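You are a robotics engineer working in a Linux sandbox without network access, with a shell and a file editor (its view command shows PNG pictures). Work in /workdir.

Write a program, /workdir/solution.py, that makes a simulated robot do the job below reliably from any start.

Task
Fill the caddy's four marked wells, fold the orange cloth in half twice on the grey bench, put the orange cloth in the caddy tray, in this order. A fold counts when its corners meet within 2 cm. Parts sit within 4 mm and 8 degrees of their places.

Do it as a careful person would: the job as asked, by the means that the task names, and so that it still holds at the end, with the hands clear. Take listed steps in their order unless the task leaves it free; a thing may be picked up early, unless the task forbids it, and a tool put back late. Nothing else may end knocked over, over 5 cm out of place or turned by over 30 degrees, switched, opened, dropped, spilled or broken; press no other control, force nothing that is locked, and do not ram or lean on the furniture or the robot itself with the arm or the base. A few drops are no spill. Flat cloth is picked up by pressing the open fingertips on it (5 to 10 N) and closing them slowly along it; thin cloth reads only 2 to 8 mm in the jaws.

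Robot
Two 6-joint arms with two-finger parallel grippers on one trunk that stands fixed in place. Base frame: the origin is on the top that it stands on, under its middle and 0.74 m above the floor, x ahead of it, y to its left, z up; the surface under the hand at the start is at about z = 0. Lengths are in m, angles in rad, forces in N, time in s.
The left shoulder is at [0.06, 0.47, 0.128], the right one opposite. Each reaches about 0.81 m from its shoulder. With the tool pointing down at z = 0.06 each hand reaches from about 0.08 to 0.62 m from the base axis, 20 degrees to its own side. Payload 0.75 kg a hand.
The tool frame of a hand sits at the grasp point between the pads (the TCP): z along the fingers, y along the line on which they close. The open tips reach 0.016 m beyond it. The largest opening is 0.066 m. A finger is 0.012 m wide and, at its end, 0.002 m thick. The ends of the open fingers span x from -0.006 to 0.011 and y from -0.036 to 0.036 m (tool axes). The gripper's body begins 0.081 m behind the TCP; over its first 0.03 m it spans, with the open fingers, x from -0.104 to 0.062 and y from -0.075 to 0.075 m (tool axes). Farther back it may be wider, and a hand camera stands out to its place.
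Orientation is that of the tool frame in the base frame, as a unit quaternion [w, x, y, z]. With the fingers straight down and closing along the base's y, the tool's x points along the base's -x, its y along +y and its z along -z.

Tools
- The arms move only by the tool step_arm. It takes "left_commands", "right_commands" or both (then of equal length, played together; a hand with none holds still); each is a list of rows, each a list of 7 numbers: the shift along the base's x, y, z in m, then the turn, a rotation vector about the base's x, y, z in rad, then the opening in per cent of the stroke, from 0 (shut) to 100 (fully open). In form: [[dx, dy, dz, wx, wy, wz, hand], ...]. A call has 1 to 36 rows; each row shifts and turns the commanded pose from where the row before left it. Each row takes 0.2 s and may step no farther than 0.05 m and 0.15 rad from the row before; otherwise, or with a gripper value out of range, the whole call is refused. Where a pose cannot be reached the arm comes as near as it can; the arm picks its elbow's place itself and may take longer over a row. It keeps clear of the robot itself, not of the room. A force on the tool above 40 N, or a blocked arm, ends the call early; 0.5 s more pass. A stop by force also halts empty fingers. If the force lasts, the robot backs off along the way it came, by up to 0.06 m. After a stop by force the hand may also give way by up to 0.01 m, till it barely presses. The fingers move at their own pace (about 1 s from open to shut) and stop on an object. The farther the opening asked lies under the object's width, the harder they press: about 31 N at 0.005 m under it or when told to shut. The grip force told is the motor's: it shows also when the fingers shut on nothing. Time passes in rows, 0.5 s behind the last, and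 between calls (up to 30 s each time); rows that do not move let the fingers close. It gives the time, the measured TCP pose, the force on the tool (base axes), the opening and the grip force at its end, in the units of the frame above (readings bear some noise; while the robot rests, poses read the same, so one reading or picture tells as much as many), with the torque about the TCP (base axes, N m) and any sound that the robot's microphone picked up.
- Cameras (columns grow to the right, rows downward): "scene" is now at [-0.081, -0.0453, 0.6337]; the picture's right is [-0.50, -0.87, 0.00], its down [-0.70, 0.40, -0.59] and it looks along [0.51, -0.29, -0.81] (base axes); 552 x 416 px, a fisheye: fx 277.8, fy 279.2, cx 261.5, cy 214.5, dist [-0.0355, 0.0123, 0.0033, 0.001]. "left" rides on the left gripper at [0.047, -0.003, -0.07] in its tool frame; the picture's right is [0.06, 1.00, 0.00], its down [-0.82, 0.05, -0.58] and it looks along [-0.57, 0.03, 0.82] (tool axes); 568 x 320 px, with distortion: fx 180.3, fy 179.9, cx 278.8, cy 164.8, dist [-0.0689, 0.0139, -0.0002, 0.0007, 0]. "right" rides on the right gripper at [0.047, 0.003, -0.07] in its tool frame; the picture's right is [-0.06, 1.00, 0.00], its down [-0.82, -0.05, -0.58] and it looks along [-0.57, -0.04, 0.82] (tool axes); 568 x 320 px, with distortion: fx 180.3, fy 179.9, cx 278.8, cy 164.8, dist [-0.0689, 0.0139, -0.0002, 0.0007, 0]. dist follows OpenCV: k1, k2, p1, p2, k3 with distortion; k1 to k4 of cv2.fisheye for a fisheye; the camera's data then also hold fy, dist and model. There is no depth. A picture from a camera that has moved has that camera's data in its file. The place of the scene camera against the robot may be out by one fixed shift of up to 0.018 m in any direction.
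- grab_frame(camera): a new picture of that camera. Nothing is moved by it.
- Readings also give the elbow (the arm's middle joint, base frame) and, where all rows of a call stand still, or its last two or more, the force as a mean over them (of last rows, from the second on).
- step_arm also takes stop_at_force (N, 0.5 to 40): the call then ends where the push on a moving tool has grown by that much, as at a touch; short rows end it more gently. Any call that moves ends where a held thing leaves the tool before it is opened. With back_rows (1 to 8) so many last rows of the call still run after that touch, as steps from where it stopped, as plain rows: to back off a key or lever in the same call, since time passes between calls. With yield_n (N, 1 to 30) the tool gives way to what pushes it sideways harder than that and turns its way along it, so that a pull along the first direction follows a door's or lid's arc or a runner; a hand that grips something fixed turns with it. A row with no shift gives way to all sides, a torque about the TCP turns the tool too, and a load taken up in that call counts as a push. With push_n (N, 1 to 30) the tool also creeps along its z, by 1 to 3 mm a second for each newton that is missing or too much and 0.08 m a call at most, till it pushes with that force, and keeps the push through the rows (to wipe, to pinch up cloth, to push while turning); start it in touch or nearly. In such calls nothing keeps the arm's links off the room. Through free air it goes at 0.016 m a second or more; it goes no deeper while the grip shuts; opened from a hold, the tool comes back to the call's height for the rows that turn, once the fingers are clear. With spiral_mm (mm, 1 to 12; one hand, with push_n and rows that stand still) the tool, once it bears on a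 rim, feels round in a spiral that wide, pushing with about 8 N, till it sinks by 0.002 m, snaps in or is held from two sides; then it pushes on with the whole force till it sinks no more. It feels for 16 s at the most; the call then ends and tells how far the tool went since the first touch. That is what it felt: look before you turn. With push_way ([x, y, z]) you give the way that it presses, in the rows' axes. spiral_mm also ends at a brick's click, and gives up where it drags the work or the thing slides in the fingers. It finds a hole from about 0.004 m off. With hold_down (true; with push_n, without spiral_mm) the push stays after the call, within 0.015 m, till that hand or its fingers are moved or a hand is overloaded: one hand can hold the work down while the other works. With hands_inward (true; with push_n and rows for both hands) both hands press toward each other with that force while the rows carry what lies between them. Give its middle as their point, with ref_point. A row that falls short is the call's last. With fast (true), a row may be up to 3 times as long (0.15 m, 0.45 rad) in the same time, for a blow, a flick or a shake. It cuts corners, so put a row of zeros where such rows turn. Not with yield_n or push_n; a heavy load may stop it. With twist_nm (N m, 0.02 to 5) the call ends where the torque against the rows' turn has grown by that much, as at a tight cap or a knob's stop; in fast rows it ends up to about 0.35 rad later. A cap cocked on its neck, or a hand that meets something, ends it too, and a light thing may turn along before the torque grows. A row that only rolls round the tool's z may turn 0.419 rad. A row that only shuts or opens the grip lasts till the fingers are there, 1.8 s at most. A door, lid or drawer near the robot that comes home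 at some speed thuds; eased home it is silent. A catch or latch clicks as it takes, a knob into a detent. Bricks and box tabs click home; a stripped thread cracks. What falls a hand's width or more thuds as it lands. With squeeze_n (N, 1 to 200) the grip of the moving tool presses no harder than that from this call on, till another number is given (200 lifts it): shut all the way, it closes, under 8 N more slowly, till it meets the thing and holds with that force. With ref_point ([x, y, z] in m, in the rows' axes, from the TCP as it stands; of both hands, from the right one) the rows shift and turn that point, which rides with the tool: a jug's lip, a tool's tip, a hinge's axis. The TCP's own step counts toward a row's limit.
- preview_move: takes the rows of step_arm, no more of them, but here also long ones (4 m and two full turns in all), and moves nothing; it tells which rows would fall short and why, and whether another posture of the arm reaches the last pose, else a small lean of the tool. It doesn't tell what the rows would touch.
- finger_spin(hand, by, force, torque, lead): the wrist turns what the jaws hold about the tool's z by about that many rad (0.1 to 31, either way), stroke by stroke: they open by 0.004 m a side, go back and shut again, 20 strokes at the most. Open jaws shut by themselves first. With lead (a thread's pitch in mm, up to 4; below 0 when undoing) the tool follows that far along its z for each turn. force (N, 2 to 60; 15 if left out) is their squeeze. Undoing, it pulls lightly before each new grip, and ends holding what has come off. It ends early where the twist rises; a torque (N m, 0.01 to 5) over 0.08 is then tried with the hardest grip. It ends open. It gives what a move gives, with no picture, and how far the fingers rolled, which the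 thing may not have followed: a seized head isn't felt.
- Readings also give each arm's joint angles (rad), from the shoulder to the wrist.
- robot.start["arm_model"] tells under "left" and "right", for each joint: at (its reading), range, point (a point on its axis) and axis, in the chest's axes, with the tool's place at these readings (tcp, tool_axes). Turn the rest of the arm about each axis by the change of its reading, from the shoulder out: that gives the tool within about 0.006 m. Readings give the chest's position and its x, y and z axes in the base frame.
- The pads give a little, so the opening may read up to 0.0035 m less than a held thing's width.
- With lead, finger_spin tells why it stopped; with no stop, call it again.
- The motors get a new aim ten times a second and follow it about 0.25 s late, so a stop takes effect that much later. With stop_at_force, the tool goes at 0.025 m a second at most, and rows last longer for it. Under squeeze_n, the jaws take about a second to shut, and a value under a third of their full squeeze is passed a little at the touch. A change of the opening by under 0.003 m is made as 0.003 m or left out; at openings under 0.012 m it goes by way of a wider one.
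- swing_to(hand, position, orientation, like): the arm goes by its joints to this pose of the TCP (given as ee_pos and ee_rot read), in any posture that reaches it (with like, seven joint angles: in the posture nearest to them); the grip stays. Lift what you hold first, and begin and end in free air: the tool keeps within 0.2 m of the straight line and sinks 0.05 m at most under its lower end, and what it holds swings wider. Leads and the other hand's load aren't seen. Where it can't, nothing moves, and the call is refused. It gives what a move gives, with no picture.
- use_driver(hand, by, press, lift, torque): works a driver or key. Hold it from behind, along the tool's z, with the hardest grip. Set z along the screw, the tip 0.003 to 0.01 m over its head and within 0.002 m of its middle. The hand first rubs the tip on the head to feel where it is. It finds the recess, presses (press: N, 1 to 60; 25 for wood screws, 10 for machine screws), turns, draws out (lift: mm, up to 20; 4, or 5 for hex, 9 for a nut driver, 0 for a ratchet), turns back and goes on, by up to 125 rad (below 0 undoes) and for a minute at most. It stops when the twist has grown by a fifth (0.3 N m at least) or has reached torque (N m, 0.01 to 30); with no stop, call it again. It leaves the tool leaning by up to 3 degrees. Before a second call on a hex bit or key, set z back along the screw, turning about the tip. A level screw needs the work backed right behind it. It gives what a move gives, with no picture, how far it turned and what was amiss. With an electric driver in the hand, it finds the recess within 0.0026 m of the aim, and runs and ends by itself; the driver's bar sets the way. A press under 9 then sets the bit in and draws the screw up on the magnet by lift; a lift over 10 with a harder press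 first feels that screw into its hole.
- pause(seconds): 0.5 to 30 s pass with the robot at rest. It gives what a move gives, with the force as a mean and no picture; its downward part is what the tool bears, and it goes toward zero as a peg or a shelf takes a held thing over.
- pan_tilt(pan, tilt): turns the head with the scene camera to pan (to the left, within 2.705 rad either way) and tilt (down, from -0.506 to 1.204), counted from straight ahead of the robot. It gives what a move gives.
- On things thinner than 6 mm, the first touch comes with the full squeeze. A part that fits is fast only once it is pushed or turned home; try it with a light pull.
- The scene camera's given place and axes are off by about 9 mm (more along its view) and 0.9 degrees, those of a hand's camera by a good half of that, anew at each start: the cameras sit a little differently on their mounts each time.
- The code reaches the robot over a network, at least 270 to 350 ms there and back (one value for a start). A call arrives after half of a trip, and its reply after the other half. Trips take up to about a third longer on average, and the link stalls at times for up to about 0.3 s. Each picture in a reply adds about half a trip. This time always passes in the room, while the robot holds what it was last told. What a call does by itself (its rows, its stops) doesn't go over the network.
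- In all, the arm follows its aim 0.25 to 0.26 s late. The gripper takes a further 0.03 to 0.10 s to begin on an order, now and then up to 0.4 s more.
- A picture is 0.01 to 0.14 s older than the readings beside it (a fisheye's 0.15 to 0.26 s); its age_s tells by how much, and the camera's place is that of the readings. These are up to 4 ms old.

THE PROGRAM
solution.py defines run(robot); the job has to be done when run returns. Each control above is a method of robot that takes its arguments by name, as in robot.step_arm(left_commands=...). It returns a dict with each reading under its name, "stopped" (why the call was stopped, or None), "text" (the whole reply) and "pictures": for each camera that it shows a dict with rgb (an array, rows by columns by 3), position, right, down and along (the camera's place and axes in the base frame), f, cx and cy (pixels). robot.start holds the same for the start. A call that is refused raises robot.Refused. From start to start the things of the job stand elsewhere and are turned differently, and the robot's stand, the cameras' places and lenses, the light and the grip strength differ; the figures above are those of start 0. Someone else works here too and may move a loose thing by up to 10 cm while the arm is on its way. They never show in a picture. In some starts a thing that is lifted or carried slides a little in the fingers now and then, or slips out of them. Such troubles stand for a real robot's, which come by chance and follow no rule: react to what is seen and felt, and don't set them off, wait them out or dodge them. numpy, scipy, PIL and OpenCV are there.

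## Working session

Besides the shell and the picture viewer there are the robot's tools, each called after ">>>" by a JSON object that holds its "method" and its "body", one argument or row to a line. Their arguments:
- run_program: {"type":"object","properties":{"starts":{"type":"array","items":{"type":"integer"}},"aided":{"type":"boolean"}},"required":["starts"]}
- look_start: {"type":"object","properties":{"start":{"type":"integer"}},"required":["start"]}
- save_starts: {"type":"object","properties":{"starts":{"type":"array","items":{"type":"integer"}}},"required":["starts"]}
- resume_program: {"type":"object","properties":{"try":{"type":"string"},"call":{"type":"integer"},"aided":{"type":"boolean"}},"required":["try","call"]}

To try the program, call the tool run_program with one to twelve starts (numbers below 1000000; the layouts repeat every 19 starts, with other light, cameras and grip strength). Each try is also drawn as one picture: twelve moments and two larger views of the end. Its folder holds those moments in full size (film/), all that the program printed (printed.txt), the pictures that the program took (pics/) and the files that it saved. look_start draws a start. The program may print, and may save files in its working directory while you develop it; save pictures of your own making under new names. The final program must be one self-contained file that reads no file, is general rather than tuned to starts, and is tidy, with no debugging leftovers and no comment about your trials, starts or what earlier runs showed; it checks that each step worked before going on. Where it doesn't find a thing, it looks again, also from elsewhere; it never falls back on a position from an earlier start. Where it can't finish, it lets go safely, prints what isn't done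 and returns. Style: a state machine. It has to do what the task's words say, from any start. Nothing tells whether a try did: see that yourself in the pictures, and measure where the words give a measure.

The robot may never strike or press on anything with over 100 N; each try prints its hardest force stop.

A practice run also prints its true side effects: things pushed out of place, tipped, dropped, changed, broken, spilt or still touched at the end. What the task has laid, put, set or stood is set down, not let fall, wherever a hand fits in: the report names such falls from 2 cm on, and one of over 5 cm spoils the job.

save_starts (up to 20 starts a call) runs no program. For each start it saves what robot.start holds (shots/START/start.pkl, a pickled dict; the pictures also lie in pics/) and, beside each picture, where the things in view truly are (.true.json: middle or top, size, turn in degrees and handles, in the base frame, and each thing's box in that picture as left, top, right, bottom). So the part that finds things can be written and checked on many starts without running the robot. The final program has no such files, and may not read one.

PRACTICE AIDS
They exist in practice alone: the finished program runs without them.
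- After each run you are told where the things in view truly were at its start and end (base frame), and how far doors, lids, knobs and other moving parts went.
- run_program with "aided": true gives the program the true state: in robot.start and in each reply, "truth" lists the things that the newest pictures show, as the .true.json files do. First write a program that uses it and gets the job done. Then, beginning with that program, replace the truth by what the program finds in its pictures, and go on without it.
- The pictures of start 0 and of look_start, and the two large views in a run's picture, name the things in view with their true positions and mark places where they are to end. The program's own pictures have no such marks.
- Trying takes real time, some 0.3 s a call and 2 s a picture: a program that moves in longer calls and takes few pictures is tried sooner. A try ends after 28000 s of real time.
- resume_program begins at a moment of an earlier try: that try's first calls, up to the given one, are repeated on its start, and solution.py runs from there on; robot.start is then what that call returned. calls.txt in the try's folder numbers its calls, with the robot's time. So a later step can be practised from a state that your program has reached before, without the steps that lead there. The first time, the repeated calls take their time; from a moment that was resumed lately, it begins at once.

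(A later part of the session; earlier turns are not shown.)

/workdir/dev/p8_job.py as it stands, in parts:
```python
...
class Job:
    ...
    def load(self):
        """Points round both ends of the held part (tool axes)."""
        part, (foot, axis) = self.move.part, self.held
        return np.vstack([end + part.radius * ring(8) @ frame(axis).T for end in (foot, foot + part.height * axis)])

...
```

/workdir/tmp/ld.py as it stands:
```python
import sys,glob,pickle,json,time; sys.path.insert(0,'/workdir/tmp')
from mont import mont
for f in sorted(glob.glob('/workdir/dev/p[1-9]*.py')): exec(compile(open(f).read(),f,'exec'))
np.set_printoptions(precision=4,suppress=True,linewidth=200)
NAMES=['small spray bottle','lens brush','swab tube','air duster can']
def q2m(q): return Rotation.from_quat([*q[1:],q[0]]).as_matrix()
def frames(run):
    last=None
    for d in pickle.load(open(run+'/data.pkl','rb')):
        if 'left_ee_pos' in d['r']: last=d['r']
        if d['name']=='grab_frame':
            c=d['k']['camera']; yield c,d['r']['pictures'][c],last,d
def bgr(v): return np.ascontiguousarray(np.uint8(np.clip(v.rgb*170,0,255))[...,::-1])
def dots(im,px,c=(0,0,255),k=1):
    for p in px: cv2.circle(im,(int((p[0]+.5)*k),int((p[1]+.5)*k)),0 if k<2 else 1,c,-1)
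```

```bash
cd /workdir/runs; grep -v "   move\|   settle\|   grip\|offsets\|see_held\|see_caddy\|^#[0-9]* lying" 010_start12/log.txt | cut -c1-170 | sed 's/np.float64//g; s/array//g' | head -130
```

```text
#0 == STATE survey 0.0 None
#3 overview caddy 0.8826169691822691
#3 locate spray bottle 0.9180479020347996 Pose(foot=([0.4586, 0.0519, 0.    ]), axis=([0., 0., 1.]))
#3 locate lens brush 0.7920268746220718 Pose(foot=([ 0.397,  0.07 , -0.   ]), axis=([0., 0., 1.]))
#3 locate swab tube 1.0245074197959478 Pose(foot=([ 0.2931,  0.1829, -0.    ]), axis=([0., 0., 1.]))
#3 locate air duster 0.8489201126354076 Pose(foot=([0.3227, 0.11  , 0.    ]), axis=([0., 0., 1.]))
#3 == STATE choose_part 5.8 None
#3 plan spray bottle 4.892009428675133 right Pose(foot=([ 0.4621, -0.0541,  0.004 ]), axis=([0., 0., 1.]))
#3 == STATE approach_part 5.8 spray bottle
#5 see_part spray bottle ((0.7625), Pose(foot=([0.4197, 0.0306, 0.005 ]), axis=([ 0.04  , -0.0393,  0.9984])))
#7 see_part spray bottle ((0.717391304347826), Pose(foot=([0.4216, 0.029 , 0.0038]), axis=([ 0.0376, -0.0402,  0.9985])))
#7 == STATE grip_part 14.8 spray bottle
#13 == STATE carry_part 24.1 spray bottle
#17 caddy search 0.04594021467688875
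#17 SETBACK the caddy is not under the hand
#17 == STATE recover 29.4 spray bottle
#18 == STATE stand_part 31.9 spray bottle
#24 == STATE release_part 44.4 spray bottle
#26 == STATE survey 48.2 spray bottle
#29 overview caddy 0.882073358032346
#29 locate spray bottle 0.8836725577780261 Pose(foot=([0.4565, 0.0532, 0.    ]), axis=([0., 0., 1.]))
#29 locate lens brush 0.7777882118667877 Pose(foot=([ 0.3977,  0.0693, -0.    ]), axis=([0., 0., 1.]))
#29 locate swab tube 1.0245074197959478 Pose(foot=([ 0.2931,  0.1829, -0.    ]), axis=([0., 0., 1.]))
#29 locate air duster 0.8489927409834637 Pose(foot=([0.3227, 0.11  , 0.    ]), axis=([0., 0., 1.]))
#29 == STATE choose_part 53.9 spray bottle
#29 plan spray bottle 5.586959979219041 right Pose(foot=([ 0.4621, -0.0541,  0.004 ]), axis=([0., 0., 1.]))
#29 == STATE approach_part 53.9 spray bottle
#31 see_part spray bottle ((0.7837837837837838), Pose(foot=([0.418 , 0.0316, 0.0067]), axis=([ 0.0383, -0.0328,  0.9987])))
#33 see_part spray bottle ((0.6736111111111112), Pose(foot=([0.4189, 0.0292, 0.0054]), axis=([ 0.0397, -0.0393,  0.9984])))
#33 == STATE grip_part 66.4 spray bottle
#36 == STATE carry_part 71.8 spray bottle
#40 caddy search 0.046471090617816485
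#40 SETBACK the caddy is not under the hand
#40 == STATE recover 77.5 spray bottle
#41 == STATE survey 79.9 spray bottle
#44 overview caddy 0.8813634160611988
#44 locate spray bottle 0.73131844669007 Pose(foot=([ 0.515 , -0.0478,  0.0166]), axis=([0.9914, 0.1305, 0.    ]))
#44 locate lens brush 0.8377801563430495 Pose(foot=([ 0.3973,  0.069 , -0.    ]), axis=([0., 0., 1.]))
#44 locate swab tube 1.0245074197959478 Pose(foot=([ 0.2931,  0.1829, -0.    ]), axis=([0., 0., 1.]))
#44 locate air duster 0.8510420710230919 Pose(foot=([0.3227, 0.11  , 0.    ]), axis=([0., 0., 1.]))
#44 == STATE choose_part 85.3 spray bottle
#44 plan spray bottle inf None None
#44 plan lens brush 1.7734612545368507 right Pose(foot=([ 0.4629, -0.1031,  0.004 ]), axis=([0., 0., 1.]))
#44 == STATE approach_part 85.3 lens brush
#46 see_part lens brush ((0.625), Pose(foot=([0.3591, 0.0445, 0.0041]), axis=([ 0.0326, -0.0495,  0.9982])))
#48 see_part lens brush ((0.674074074074074), Pose(foot=([0.3621, 0.043 , 0.0027]), axis=([ 0.0299, -0.0515,  0.9982])))
#48 == STATE grip_part 95.7 lens brush
#51 == STATE carry_part 101.4 lens brush
#55 caddy search 0.20687135309196714
#56 == STATE align_part 109.6 lens brush
#57 OFFSET [-3.8 -2.9 20.1] [-0.8 -1.6]
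#62 OFFSET [-0.4 -2.2  3.6] [ 1.2 -0.5]
#67 OFFSET [ 0.4 -0.   4.8] [0.8 0. ]
#67 == STATE seat_part 121.4 lens brush
#71 OFFSET [-4.7  2.4 -0.2] [0.5 0.6]
#72 == STATE align_part 129.1 lens brush
#73 OFFSET [ 2.5 -4.4 10.4] [-1.3  2.7]
#79 OFFSET [-2.  -0.7  6.5] [ 1.2 -0.8]
#86 OFFSET [-2.8  0.6  8.1] [ 1.3 -0.8]
#93 OFFSET [-0.1 -0.7  6.7] [0.9 0.1]
#93 == STATE seat_part 152.2 lens brush
#97 OFFSET [-3.9  2.  -0.8] [1.3 1.1]
#98 == STATE align_part 160.4 lens brush
#99 OFFSET [ 3.6 -6.3 12.1] [-0.2  3.6]
#105 OFFSET [-1.9  0.7  6.4] [ 1.2 -1.3]
#109 OFFSET [-0.   0.5  4.9] [-0.1  0.1]
#109 == STATE seat_part 172.6 lens brush
#113 OFFSET [-3.1  4.1 -1. ] [ 0.7 -1.1]
#114 == STATE align_part 179.9 lens brush
#115 OFFSET [ 2.6 -3.9 10.7] [-1.7  1. ]
#120 OFFSET [-0.   0.6  5.3] [ 1.3 -1.4]
#120 == STATE seat_part 185.8 lens brush
#124 OFFSET [-2.5  4.1 -1.1] [ 1.3 -2.7]
#125 == STATE align_part 193.6 lens brush
#126 OFFSET [ 3.9 -6.1  9.1] [-0.1 -1.4]
#130 OFFSET [-0.4  1.5  1.3] [ 2.1 -2. ]
#138 OFFSET [-0.4  0.8  5.5] [-0.4  0.4]
#138 == STATE seat_part 207.7 lens brush
#142 OFFSET [-4.3  4.3 -0.6] [ 0.4 -1.4]
#143 == STATE align_part 215.5 lens brush
#144 OFFSET [ 3.1 -3.7 12. ] [-1.6  1. ]
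#151 OFFSET [-1.5 -0.1  5.7] [ 1.1 -1.5]
#159 OFFSET [ 2.5 -1.1  3.1] [-0.1  0.7]
#166 OFFSET [-1.1  1.5  5. ] [0.2 0.3]
#173 OFFSET [-0.6 -0.1  4.5] [0.  0.8]
#173 == STATE seat_part 248.4 lens brush
#177 OFFSET [-3.5  4.1 -0.7] [ 0.7 -1.5]
#178 == STATE align_part 256.2 lens brush
#179 OFFSET [ 3.  -3.1 13.3] [-1.1  0.2]
#183 OFFSET [-0.8  0.4  5.4] [ 1.  -1.8]
#183 == STATE seat_part 261.6 lens brush
#187 OFFSET [ -0.5  -0.4 -10.6] [ 1.3 -1.9]
#188 == STATE release_part 268.4 lens brush
#190 == STATE survey 272.0 lens brush
#193 overview caddy 0.8794831546038843
#193 in_well lens brush 0.16115858791204865
#193 locate spray bottle 0.7123766462250959 Pose(foot=([ 0.5147, -0.0467,  0.0166]), axis=([0.9914, 0.1305, 0.    ]))
#193 locate lens brush 0.45475539298888273 Pose(foot=([ 0.4775, -0.1065, -0.    ]), axis=([0., 0., 1.]))
#193 locate swab tube 1.0245074197959478 Pose(foot=([ 0.2931,  0.1829, -0.    ]), axis=([0., 0., 1.]))
#193 locate air duster 0.8453037457373295 Pose(foot=([0.3227, 0.11  , 0.    ]), axis=([0., 0., 1.]))
#193 == STATE choose_part 277.1 lens brush
#193 plan spray bottle inf None None
#193 plan lens brush 2.5709041834838526 right Pose(foot=([ 0.4629, -0.1031,  0.004 ]), axis=([0., 0., 1.]))
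#193 == STATE approach_part 277.1 lens brush
#195 see_part lens brush ((0.3161764705882353), Pose(foot=([ 0.4302, -0.1214,  0.012 ]), axis=([ 0.0257, -0.001 ,  0.9997])))
#195 == STATE survey 284.8 lens brush
#198 overview caddy 0.8789152556063994
#198 locate spray bottle 0.729201431058106 Pose(foot=([ 0.5143, -0.0477,  0.0166]), axis=([0.9914, 0.1305, 0.    ]))
#198 locate lens brush 0.40454168882387875 Pose(foot=([ 0.4623, -0.1058,  0.0115]), axis=([ 0.9914, -0.1305,  0.    ]))
#198 locate swab tube 1.0209175066468341 Pose(foot=([ 0.2931,  0.1829, -0.    ]), axis=([0., 0., 1.]))
#198 locate air duster 0.8460274676310483 Pose(foot=([0.3227, 0.1097, 0.    ]), axis=([0., 0., 1.]))
#198 == STATE search_bench 291.6 lens brush
#200 locate lens brush 0.31214951543333536 Pose(foot=([ 0.4193, -0.114 , -0.    ]), axis=([0., 0., 1.]))
#203 locate lens brush 0.32431862292376906 Pose(foot=([ 0.4406, -0.1128,  0.0115]), axis=([ 0.6088, -0.7934,  0.    ]))
#206 locate lens brush 0.3132402930470909 Pose(foot=([ 0.424 , -0.0991,  0.    ]), axis=([0., 0., 1.]))
#209 locate lens brush 0.19150789138725843 Pose(foot=([ 0.4226,  0.2254, -0.    ]), axis=([0., 0., 1.]))
#210 == STATE choose_part 328.3 lens brush
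#210 plan spray bottle inf None None
#210 plan swab tube 6.0 left Pose(foot=([ 0.16, -0.04,  0.  ]), axis=([0., 0., 1.]))
#210 == STATE approach_part 328.3 swab tube
#212 see_part swab tube ((0.8974358974358975), Pose(foot=([0.2779, 0.1653, 0.0008]), axis=([-0.0754, -0.0369,  0.9965])))
#214 see_part swab tube ((0.8333333333333334), Pose(foot=([0.2764, 0.1593, 0.001 ]), axis=([-0.0794, -0.0425,  0.9959])))
#214 == STATE grip_part 334.4 swab tube
#217 == STATE carry_part 340.0 swab tube
#219 == STATE stand_part 341.8 swab tube
#225 == STATE release_part 352.5 swab tube
#227 == STATE survey 356.1 swab tube
#230 overview caddy 0.8789016107482185
#230 locate spray bottle 0.6909414441176304 Pose(foot=([ 0.5161, -0.0413,  0.0166]), axis=([ 0.9914, -0.1305,  0.    ]))
#230 locate lens brush 0.409172977211801 Pose(foot=([ 0.4608, -0.1059,  0.0115]), axis=([ 0.9914, -0.1305,  0.    ]))
```

```bash
cd /workdir/runs; grep -v "   move\|   settle\|   grip\|offsets\|see_held\|see_caddy\|^#[0-9]* lying" 010_start17/log.txt | cut -c1-170 | sed 's/np.float64//g; s/array//g' | tail -32
```

```text
#56 overview caddy 0.15729524881056464
#56 SETBACK the caddy is not in sight
#56 == STATE recover 89.5 lens brush
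#57 == STATE survey 92.2 lens brush
#60 overview caddy 0.11058133393774291
#62 overview caddy 0.19935162135982867
#64 overview caddy 0.15604394106830605
#64 SETBACK the caddy is not in sight
#64 == STATE recover 100.2 lens brush
#65 == STATE survey 102.4 lens brush
#68 overview caddy 0.11363273590952075
#70 overview caddy 0.20430120549766925
#72 overview caddy 0.15626336257936643
#72 SETBACK the caddy is not in sight
#72 == STATE recover 110.6 lens brush
#73 == STATE survey 112.8 lens brush
#76 overview caddy 0.11241440505600188
#78 overview caddy 0.20331159103223476
#80 overview caddy 0.156058613379397
#80 SETBACK the caddy is not in sight
#80 == STATE recover 120.8 lens brush
#81 == STATE survey 123.0 lens brush
#84 overview caddy 0.10814219829044627
#86 overview caddy 0.20221280703866795
#88 overview caddy 0.15813966103745078
#88 SETBACK the caddy is not in sight
#88 == STATE recover 131.2 lens brush
#89 == STATE survey 133.5 lens brush
#92 overview caddy 0.11324418325810748
#94 overview caddy 0.20230724481173457
#96 overview caddy 0.1647990168589994
#96 SETBACK the caddy is not in sight
```

```bash
cd /workdir/runs; ls 010_start17/pics | tail -12; ls 010_start12/d00*.jpg | head; cat ../tmp/mont.py; cd ..; python3 tmp/mont.py tmp/a.png 3 0.8 $(ls runs/010_start17/pics/*scene.png | head -6) runs/010_start12/d0017.jpg runs/010_start12/d0040.jpg
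```

```text
099_scene.json
099_scene.png
101_scene.json
101_scene.png
103_scene.json
103_scene.png
107_scene.json
107_scene.png
109_scene.json
109_scene.png
111_scene.json
111_scene.png
010_start12/d0005.jpg
010_start12/d0007.jpg
010_start12/d0015.jpg
010_start12/d0017.jpg
010_start12/d0020.jpg
010_start12/d0031.jpg
010_start12/d0033.jpg
010_start12/d0038.jpg
010_start12/d0040.jpg
010_start12/d0046.jpg
import sys, cv2, numpy as np
def mont(files, cols, out, scale=1.0, labels=None):
    ims=[cv2.imread(f) if isinstance(f,str) else f for f in files]
    ims=[cv2.resize(i,None,fx=scale,fy=scale,interpolation=cv2.INTER_CUBIC if scale>1 else cv2.INTER_AREA) for i in ims]
    h=max(i.shape[0] for i in ims); w=max(i.shape[1] for i in ims)
    rows=(len(ims)+cols-1)//cols
    M=np.zeros((rows*h,cols*w,3),np.uint8)
    for k,i in enumerate(ims):
        r,c=divmod(k,cols)
        M[r*h:r*h+i.shape[0],c*w:c*w+i.shape[1]]=i
        lab=labels[k] if labels else (files[k].split('/')[-1] if isinstance(files[k],str) else str(k))
        cv2.putText(M,str(lab),(c*w+4,r*h+16),cv2.FONT_HERSHEY_SIMPLEX,0.5,(0,255,255),1)
    cv2.imwrite(out,M)
if __name__=='__main__':
    mont(sys.argv[4:],int(sys.argv[2]),sys.argv[1],float(sys.argv[3]))
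```

View /workdir/tmp/a.png

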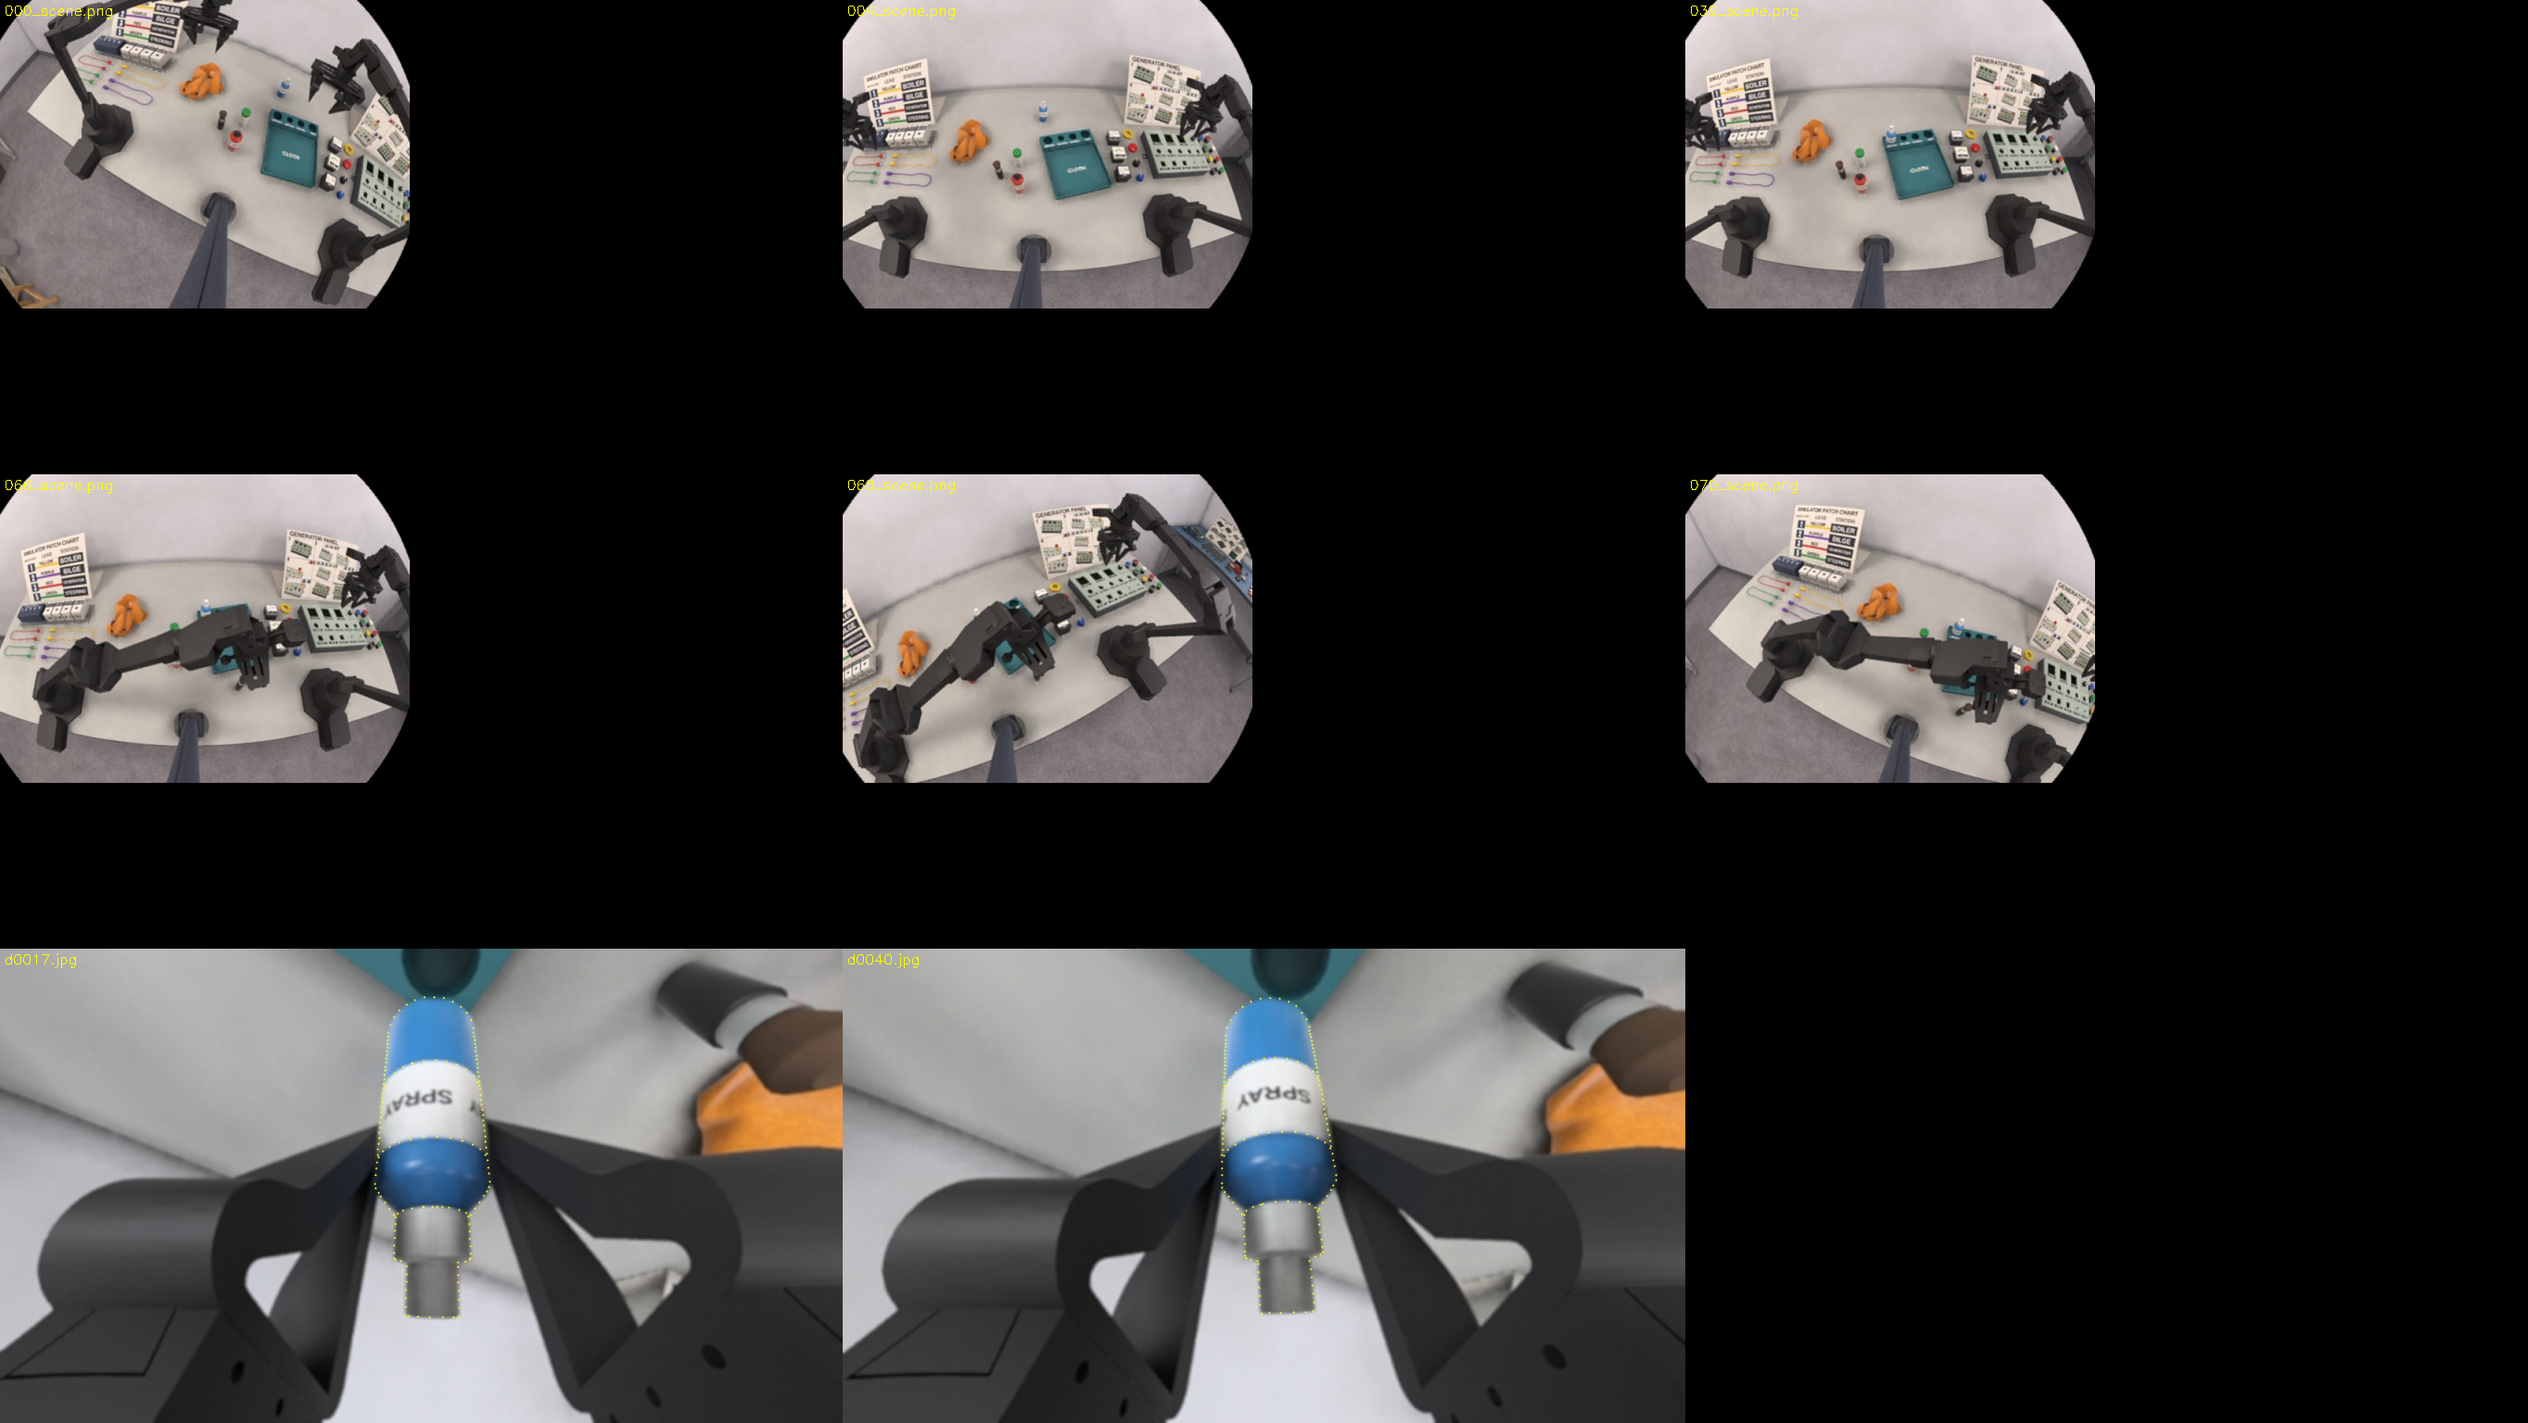

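```bash
cd /workdir/runs; sed -n '/^#3[0-9] == STATE choose/,/^#57/p' 010_start17/log.txt | cut -c1-200 | sed 's/np.float64//g; s/array//g' | grep -v "settle\|offsets"; grep -n "" 010_start17/calls.txt | sed -n '48,60p' | cut -c1-300
```

```text
#31 == STATE choose_part 48.3 spray bottle
#31 plan lens brush 6.135780074073353 left Pose(foot=([ 0.12, -0.14,  0.  ]), axis=([0., 0., 1.]))
#31 == STATE approach_part 48.3 lens brush
#32    move left [0.2446 0.1625 0.1472] lag [-5.2  5.  -2.9] [0.7 0.7 0.1] F [-3.8, 6.4, -1.3] 0.066 0.1
#33 see_part lens brush ((0.8273381294964028), Pose(foot=([0.2501, 0.1155, 0.0016]), axis=([0.0275, 0.0369, 0.9989])))
#34    move left [0.2523 0.1147 0.0937] lag [ 4.6 -1.7  4.7] [-0.5 -0.2 -0.2] F [0.1, 0.0, 4.4] 0.066 0.0
#35 see_part lens brush ((0.7153284671532847), Pose(foot=([0.2524, 0.1167, 0.0014]), axis=([0.0281, 0.0305, 0.9991])))
#35 == STATE grip_part 57.0 lens brush
#36    move left [0.2547 0.1156 0.0535] lag [-1.5  2.1 -0.5] [-0.5 -0.1 -0.4] F [0.7, -1.6, 4.6] 0.041 0.0
#37    move left [0.2561 0.1135 0.054 ] lag [-2.9  4.6 -4.1] [-0.2  0.1 -0.4] F [-3.7, 5.2, 0.5] 0.041 0.0
#38    move left [0.2576 0.1111 0.0576] lag [-2.9  4.9 -4.1] [ 0.1  0.1 -0.5] F [-3.3, 6.0, -0.9] 0.041 0.0
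#39    grip left 0.025 0.0 [0.2548 0.1157 0.0537] [-2.9, 5.5, 0.2]
#40    grip left 0.0215 32.9 [0.2549 0.1158 0.0538] [-1.4, 2.9, 0.9]
#40 == STATE carry_part 65.2 lens brush
#41    move left [0.2576 0.1111 0.1076] lag [ -2.9   3.6 -12.8] [ 0.9  0.7 -0.6] F [-0.4, 0.5, -6.3] 0.0215 33.5
#42 see_held 0.51 [21.4 -0.  47.5] -> [23.2 -1.  49. ] [-20.9   0.8 -53.3]
#42 == STATE stand_part 66.8 lens brush
#43    move left [ 0.1206 -0.1437  0.0841] lag [1.  3.1 0.8] [-0.4 -0.  -0.1] F [-0.3, -2.0, 2.8] 0.0215 33.3
#44 see_held 0.49 [23.2 -1.  49. ] -> [23.2 -0.5 46.6] [-19.6   0.4 -53.8]
#45    move left [ 0.1207 -0.1459  0.0637] lag [ 1.4  3.  -4.9] [ 0.3 -0.3  0.1] F [-1.6, 16.8, -1.0] 0.0215 33.3
#46    grip left 0.0215 33.0 [ 0.1221 -0.1453  0.0525] [0.1, -3.0, 4.4]
#47    grip left 0.0215 33.6 [ 0.1221 -0.1458  0.0522] [0.8, -4.7, 6.6]
#47 == STATE release_part 77.7 lens brush
#48    grip left 0.0348 0.1 [ 0.1222 -0.145   0.0491] [0.0, 9.2, -0.2]
#49    move left [ 0.1221 -0.1458  0.1342] lag [-1.1 -0.1 -6. ] [ 1.3 -0.2  0.1] F [-1.1, 9.5, -4.2] 0.0348 0.1
#49 == STATE survey 81.1 lens brush
#50    move left [0.22 0.5  0.25] lag [ -99.1 -646.   -64.9] [-13.5 -16.1 -83.5] F [-0.8, 7.3, -0.8] 0.0348 0.2
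#52 overview caddy 0.10863018300651114
#54 overview caddy 0.20248009516478602
#56 overview caddy 0.15729524881056464
#56 SETBACK the caddy is not in sight
#56 == STATE recover 89.5 lens brush
#57    grip left 0.0449 0.0 [ 0.1212 -0.1462  0.1854] [0.4, -0.7, 0.6]
48:48 79.3 s step_arm
49:49 81.1 s step_arm
50:50 82.4 s step_arm
51:51 83.7 s pan_tilt
52:52 84.0 s grab_frame
53:53 86.4 s pan_tilt
54:54 86.8 s grab_frame
55:55 89.5 s pan_tilt
56:56 89.8 s grab_frame
57:57 92.2 s step_arm
58:58 93.3 s step_arm
59:59 94.9 s pan_tilt
60:60 95.2 s grab_frame
```

```bash
cd /workdir/runs; grep -v "   move\|   settle\|   grip\|offsets\|see_held\|see_caddy\|^#[0-9]* lying\|locate\|overview" 010_start3/log.txt | cut -c1-170 | sed 's/np.float64//g; s/array//g' | head -90
```

```text
#0 == STATE survey 0.0 None
#3 == STATE choose_part 5.9 None
#3 plan air duster 0.357056886295376 right Pose(foot=([ 0.3977, -0.1487,  0.004 ]), axis=([0., 0., 1.]))
#3 == STATE approach_part 5.9 air duster
#5 see_part air duster ((0.5617283950617284), Pose(foot=([0.3485, 0.002 , 0.0048]), axis=([ 0.0737, -0.0336,  0.9967])))
#7 see_part air duster ((0.6602564102564102), Pose(foot=([ 0.3524, -0.0001,  0.0036]), axis=([ 0.0776, -0.0392,  0.9962])))
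#7 == STATE grip_part 15.3 air duster
#11 == STATE carry_part 22.3 air duster
#15 caddy search 0.30474519378340315
#16 == STATE align_part 30.6 air duster
#17 OFFSET [-0.3  2.3 31.3] [0.7 0.6]
#21 OFFSET [1.4 1.9 1.5] [0.8 0.3]
#24 OFFSET [-1.3  0.2  5.2] [0.9 0.1]
#24 == STATE seat_part 38.2 air duster
#28 OFFSET [ 1.5 -4.4 -0.4] [0.7 3.7]
#29 == STATE align_part 45.1 air duster
#30 OFFSET [-1.4  2.4 12. ] [1.4 3.4]
#38 OFFSET [-1.2  0.4  3.9] [-0.5  1.6]
#44 OFFSET [-0.8 -0.5  3.6] [-0.4  1.4]
#44 == STATE seat_part 59.9 air duster
#48 OFFSET [  0.8   1.1 -11.2] [-0.4  1.8]
#49 == STATE release_part 66.2 air duster
#51 == STATE survey 70.0 air duster
#54 in_well air duster 0.7427954638766696
#54 == STATE choose_part 74.9 air duster
#54 plan swab tube 2.320786224567044 right Pose(foot=([ 0.4121, -0.202 ,  0.004 ]), axis=([0., 0., 1.]))
#54 == STATE approach_part 74.9 swab tube
#56 see_part swab tube ((0.8473282442748091), Pose(foot=([ 0.5256, -0.0231,  0.001 ]), axis=([ 0.0717, -0.0349,  0.9968])))
#58 see_part swab tube ((0.8461538461538461), Pose(foot=([ 0.5331, -0.0218, -0.0002]), axis=([ 0.0466, -0.0521,  0.9976])))
#58 == STATE grip_part 83.1 swab tube
#62 == STATE carry_part 89.5 swab tube
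#66 caddy search 0.3013172793582654
#67 == STATE align_part 100.2 swab tube
#68 SETBACK the wells cannot be made out
#68 == STATE recover 100.2 swab tube
#69 == STATE stand_part 102.2 swab tube
#74 == STATE release_part 111.1 swab tube
#76 == STATE survey 114.6 swab tube
#79 in_well air duster 0.7205421046745764
#79 == STATE choose_part 120.3 swab tube
#79 plan swab tube 2.2512621007551172 right Pose(foot=([ 0.4146, -0.199 ,  0.004 ]), axis=([0., 0., 1.]))
#79 == STATE approach_part 120.3 swab tube
#81 see_part swab tube ((0.8538461538461538), Pose(foot=([ 0.5233, -0.0189, -0.0001]), axis=([ 0.0497, -0.0499,  0.9975])))
#83 see_part swab tube ((0.8839285714285714), Pose(foot=([ 0.5269, -0.0197, -0.0003]), axis=([ 0.0526, -0.0485,  0.9974])))
#83 == STATE grip_part 131.3 swab tube
#87 == STATE carry_part 137.7 swab tube
#91 caddy search 0.29873352183601115
#92 == STATE align_part 148.0 swab tube
#93 SETBACK the wells cannot be made out
#93 == STATE recover 148.0 swab tube
#94 == STATE survey 150.2 swab tube
#97 in_well air duster 0.6933482434626901
#97 == STATE choose_part 155.9 swab tube
#97 plan swab tube 1.843444419664275 left Pose(foot=([0.16, 0.24, 0.  ]), axis=([0., 0., 1.]))
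#97 == STATE approach_part 155.9 swab tube
#99 see_part swab tube ((0.30612244897959184), Pose(foot=([0.2565, 0.6638, 0.0014]), axis=([-0.0046,  0.0034,  1.    ])))
#99 == STATE survey 161.8 swab tube
#102 in_well air duster 0.7086959761607305
#102 == STATE choose_part 168.2 swab tube
#102 plan swab tube 0.9460978976944235 left Pose(foot=([0.16, 0.24, 0.  ]), axis=([0., 0., 1.]))
#102 == STATE approach_part 168.2 swab tube
#104 see_part swab tube ((0.30434782608695654), Pose(foot=([0.1415, 0.6496, 0.0071]), axis=([ 0.9938,  0.0571, -0.0956])))
#104 == STATE survey 174.0 swab tube
#107 in_well air duster 0.6861183803201593
#107 == STATE choose_part 180.7 swab tube
#107 plan swab tube 0.9460978976944235 left Pose(foot=([0.16, 0.24, 0.  ]), axis=([0., 0., 1.]))
#107 == STATE approach_part 180.7 swab tube
#109 see_part swab tube ((0.31386861313868614), Pose(foot=([0.1415, 0.6494, 0.0068]), axis=([ 0.9932,  0.0582, -0.1009])))
#109 == STATE survey 186.8 swab tube
#112 in_well air duster 0.6848387293026
#112 == STATE choose_part 193.4 swab tube
#112 plan swab tube 1.843444419664275 left Pose(foot=([0.16, 0.24, 0.  ]), axis=([0., 0., 1.]))
#112 == STATE approach_part 193.4 swab tube
#114 see_part swab tube ((0.24719101123595505), Pose(foot=([ 0.2592,  0.6588, -0.0004]), axis=([-0.0185,  0.0564,  0.9982])))
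#114 == STATE survey 199.1 swab tube
#117 in_well air duster 0.7086415222091493
#117 == STATE choose_part 204.9 swab tube
#117 plan swab tube 1.843444419664275 left Pose(foot=([0.16, 0.24, 0.  ]), axis=([0., 0., 1.]))
#117 == STATE approach_part 204.9 swab tube
#119 see_part swab tube ((0.21481481481481482), Pose(foot=([0.1827, 0.6627, 0.0129]), axis=([ 0.9994, -0.0346,  0.0046])))
#119 == STATE survey 211.1 swab tube
#122 in_well air duster 0.7049331062370219
#122 == STATE choose_part 216.9 swab tube
#122 plan swab tube 1.843444419664275 left Pose(foot=([0.16, 0.24, 0.  ]), axis=([0., 0., 1.]))
#122 == STATE approach_part 216.9 swab tube
#124 see_part swab tube ((0.2727272727272727), Pose(foot=([0.2558, 0.6632, 0.0012]), axis=([0.0001, 0.0139, 0.9999])))
#124 == STATE survey 222.6 swab tube
#127 in_well air duster 0.7085849092816169
#127 == STATE choose_part 228.4 swab tube
#127 plan swab tube 1.0329601572109355 left Pose(foot=([0.16, 0.24, 0.  ]), axis=([0., 0., 1.]))
```

```bash
cd /workdir; grep "^#6[6-8]\|^#9[1-3]" runs/010_start3/log.txt | cut -c1-170;  python3 tmp/mont.py tmp/a.png 2 0.7 runs/010_start3/d0066.jpg runs/010_start3/d0068.jpg runs/010_start3/d0091.jpg runs/010_start3/d0093.jpg
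```

```text
#66 see_held 0.72 [28.5  1.1 42.1] -> [29.5  0.3 42.5] [-32.5  -0.9 -47.2]
#66 caddy search 0.3013172793582654
#66 see_caddy 54 [ 0.4081 -0.1868  0.027 ] [ 2.9 -1.2]
#67    move right [ 0.4115 -0.1883  0.1047] lag [-1.6  0.6  9.8] [0.6 0.4 0.4] F [0.1, 0.6, 3.4] 0.0267 25.5
#67 == STATE align_part 100.2 swab tube
#68 see_held 0.7 [29.5  0.3 42.5] -> [29.6  0.2 42.6] [-32.7  -0.8 -47.1]
#68 see_caddy 0 [ 0.4081 -0.1868  0.027 ] [ 2.9 -1.2]
#68 SETBACK the wells cannot be made out
#68 == STATE recover 100.2 swab tube
#91 see_held 0.76 [29.1  1.4 42.6] -> [29.2  1.7 42.5] [-32.3  -2.3 -47.2]
#91 caddy search 0.29873352183601115
#91 see_caddy 51 [ 0.4079 -0.1868  0.027 ] [ 3.  -1.1]
#92    move right [ 0.4115 -0.1883  0.1045] lag [-1.2  2.1  9.2] [1.  0.1 0.4] F [0.5, 0.1, 5.2] 0.027 25.4
#92 == STATE align_part 148.0 swab tube
#93 see_held 0.68 [29.2  1.7 42.5] -> [29.2  1.5 42.5] [-32.4  -2.5 -47.2]
#93 see_caddy 0 [ 0.4079 -0.1868  0.027 ] [ 3.  -1.1]
#93 SETBACK the wells cannot be made out
#93 == STATE recover 148.0 swab tube
```

View /workdir/tmp/a.png

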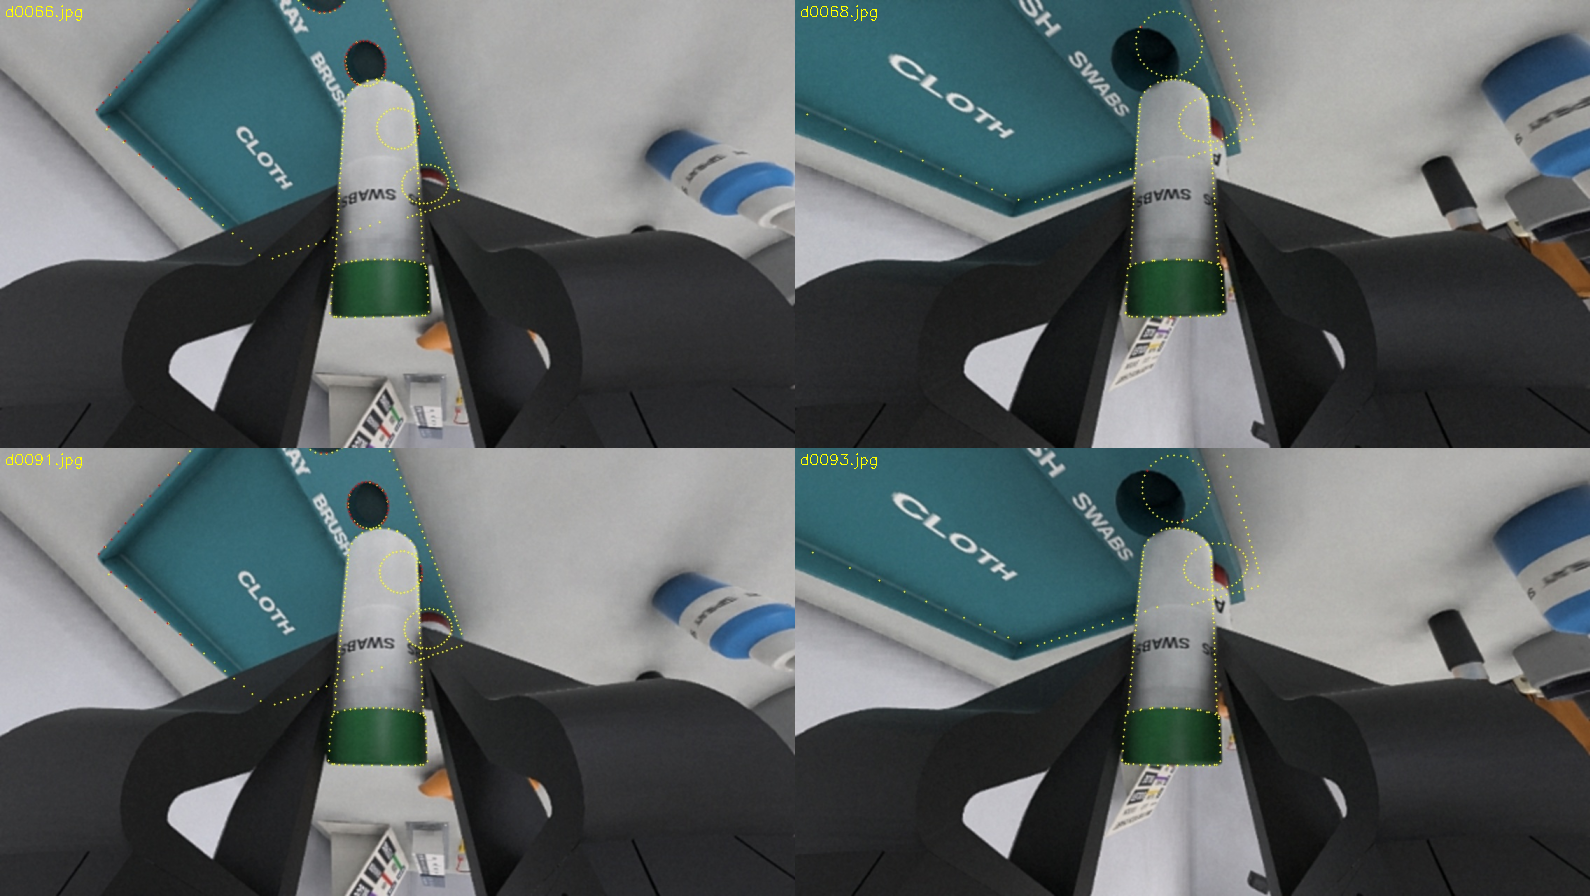

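```bash
cd /workdir; cat > tmp/j1.py <<'E'
exec(open('/workdir/tmp/ld.py').read())
import pickle
st=pickle.load(open('shots/0/start.pkl','rb'))
print([k for k in st]); 
import pprint; pprint.pprint(st['arm_model'],width=200)
def calls(run):
    f=open(f'runs/{run}/data.pkl','rb'); out=[]
    while True:
        try: out.append(pickle.load(f))
        except EOFError: return out
c=calls('010_start17'); print(c[0]['k'].keys(), c[0]['r'].keys())
for d in c[48:51]: print(d['n'],d['name'],d['r'].get('stopped'),d['r'].get('left_joint angles'))
E
python3 tmp/j1.py; grep -i -B1 -A3 "short\|clear" runs/010_start17/printed.txt | head -20
```

```text
['stopped', 'text', 't', 'left_ee_pos', 'left_ee_rot', 'left_wrist_force', 'left_ft_torque', 'left_finger_gap', 'left_finger_force', 'left_joint angles', 'left_elbow', 'right_ee_pos', 'right_ee_rot', 'right_wrist_force', 'right_ft_torque', 'right_finger_gap', 'right_finger_force', 'right_joint angles', 'right_elbow', 'chest position', 'chest axes', 'head pan, tilt', 'pictures', 'arm_model']
{'left': {'at': [0.98873, 0.80966, 0.0, 0.34994, 0.0007, 1.99997, 0.9821],
          'axis': [[0.0, 0.0, -1.0], [0.8354, 0.5497, 0.0], [0.0, 0.0, 0.0], [0.8354, 0.5497, 0.0], [-0.5039, 0.7657, -0.3997], [0.8355, 0.5495, -0.0006], [0.0105, -0.0148, 0.9998]],
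          'point': [[0.06, 0.47, -0.048], [0.06, 0.47, 0.0], [0.06, 0.47, 0.0], [0.202, 0.2542, 0.1638], [0.3028, 0.1011, 0.2438], [0.3532, 0.0245, 0.2837], [0.3521, 0.0261, 0.179]],
          'range': [[-3.05433, 3.05433], [-1.81514, 1.22173], [0.0, 0.0], [0.03491, 3.10669], [-3.05433, 3.05433], [-1.8326, 2.19911], [-3.05433, 3.05433]],
          'slides': [False, False, False, False, False, False, False],
          'tcp': [0.3511, 0.0275, 0.084],
          'tool_axes': [[-0.9999, 0.006, 0.0098], [0.0062, 0.9999, 0.0147], [-0.0097, 0.0147, -0.9998]]},
 'right': {'at': [0.21328, -0.0925, 0.0, 1.63852, -0.00122, 1.60902, 0.21136],
           'axis': [[0.0, 0.0, 1.0], [-0.2116, 0.9774, 0.0], [0.0, 0.0, 0.0], [-0.2116, 0.9774, 0.0], [0.9771, 0.2115, 0.0248], [-0.2116, 0.9774, -0.0012], [-0.0128, -0.004, -0.9999]],
           'point': [[0.06, -0.47, -0.048], [0.06, -0.47, 0.0], [0.06, -0.47, 0.0], [0.0909, -0.4633, 0.3043], [0.2863, -0.421, 0.3092], [0.384, -0.3999, 0.3117], [0.3826, -0.4003, 0.207]],
           'range': [[-3.05433, 3.05433], [-1.81514, 1.22173], [0.0, 0.0], [0.03491, 3.10669], [-3.05433, 3.05433], [-1.8326, 2.19911], [-3.05433, 3.05433]],
           'slides': [False, False, False, False, False, False, False],
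           'tcp': [0.3815, -0.4007, 0.112],
           'tool_axes': [[-0.9999, -0.001, 0.012], [-0.0011, 1.0, -0.0039], [-0.012, -0.004, -0.9999]]}}
dict_keys(['left_commands', 'right_commands']) dict_keys(['stopped', 't', 'left_ee_pos', 'left_ee_rot', 'left_wrist_force', 'left_mean force', 'left_ft_torque', 'left_finger_gap', 'left_finger_force', 'left_joint angles', 'left_elbow', 'right_ee_pos', 'right_ee_rot', 'right_wrist_force', 'right_mean force', 'right_ft_torque', 'right_finger_gap', 'right_finger_force', 'right_joint angles', 'right_elbow', "left joints allow a turn about the tool's z of", "right joints allow a turn about the tool's z of", 'chest position', 'chest axes', 'head pan, tilt', 'truth', 'pictures'])
49 step_arm None [1.477, 0.792, 0.0, 0.709, -0.014, 1.314, 0.003]
50 step_arm None [1.477, 0.923, 0.0, 0.262, -0.014, 1.62, 0.0]
51 pan_tilt None [1.477, 0.925, 0.0, 0.258, -0.014, 1.621, 0.0]
```

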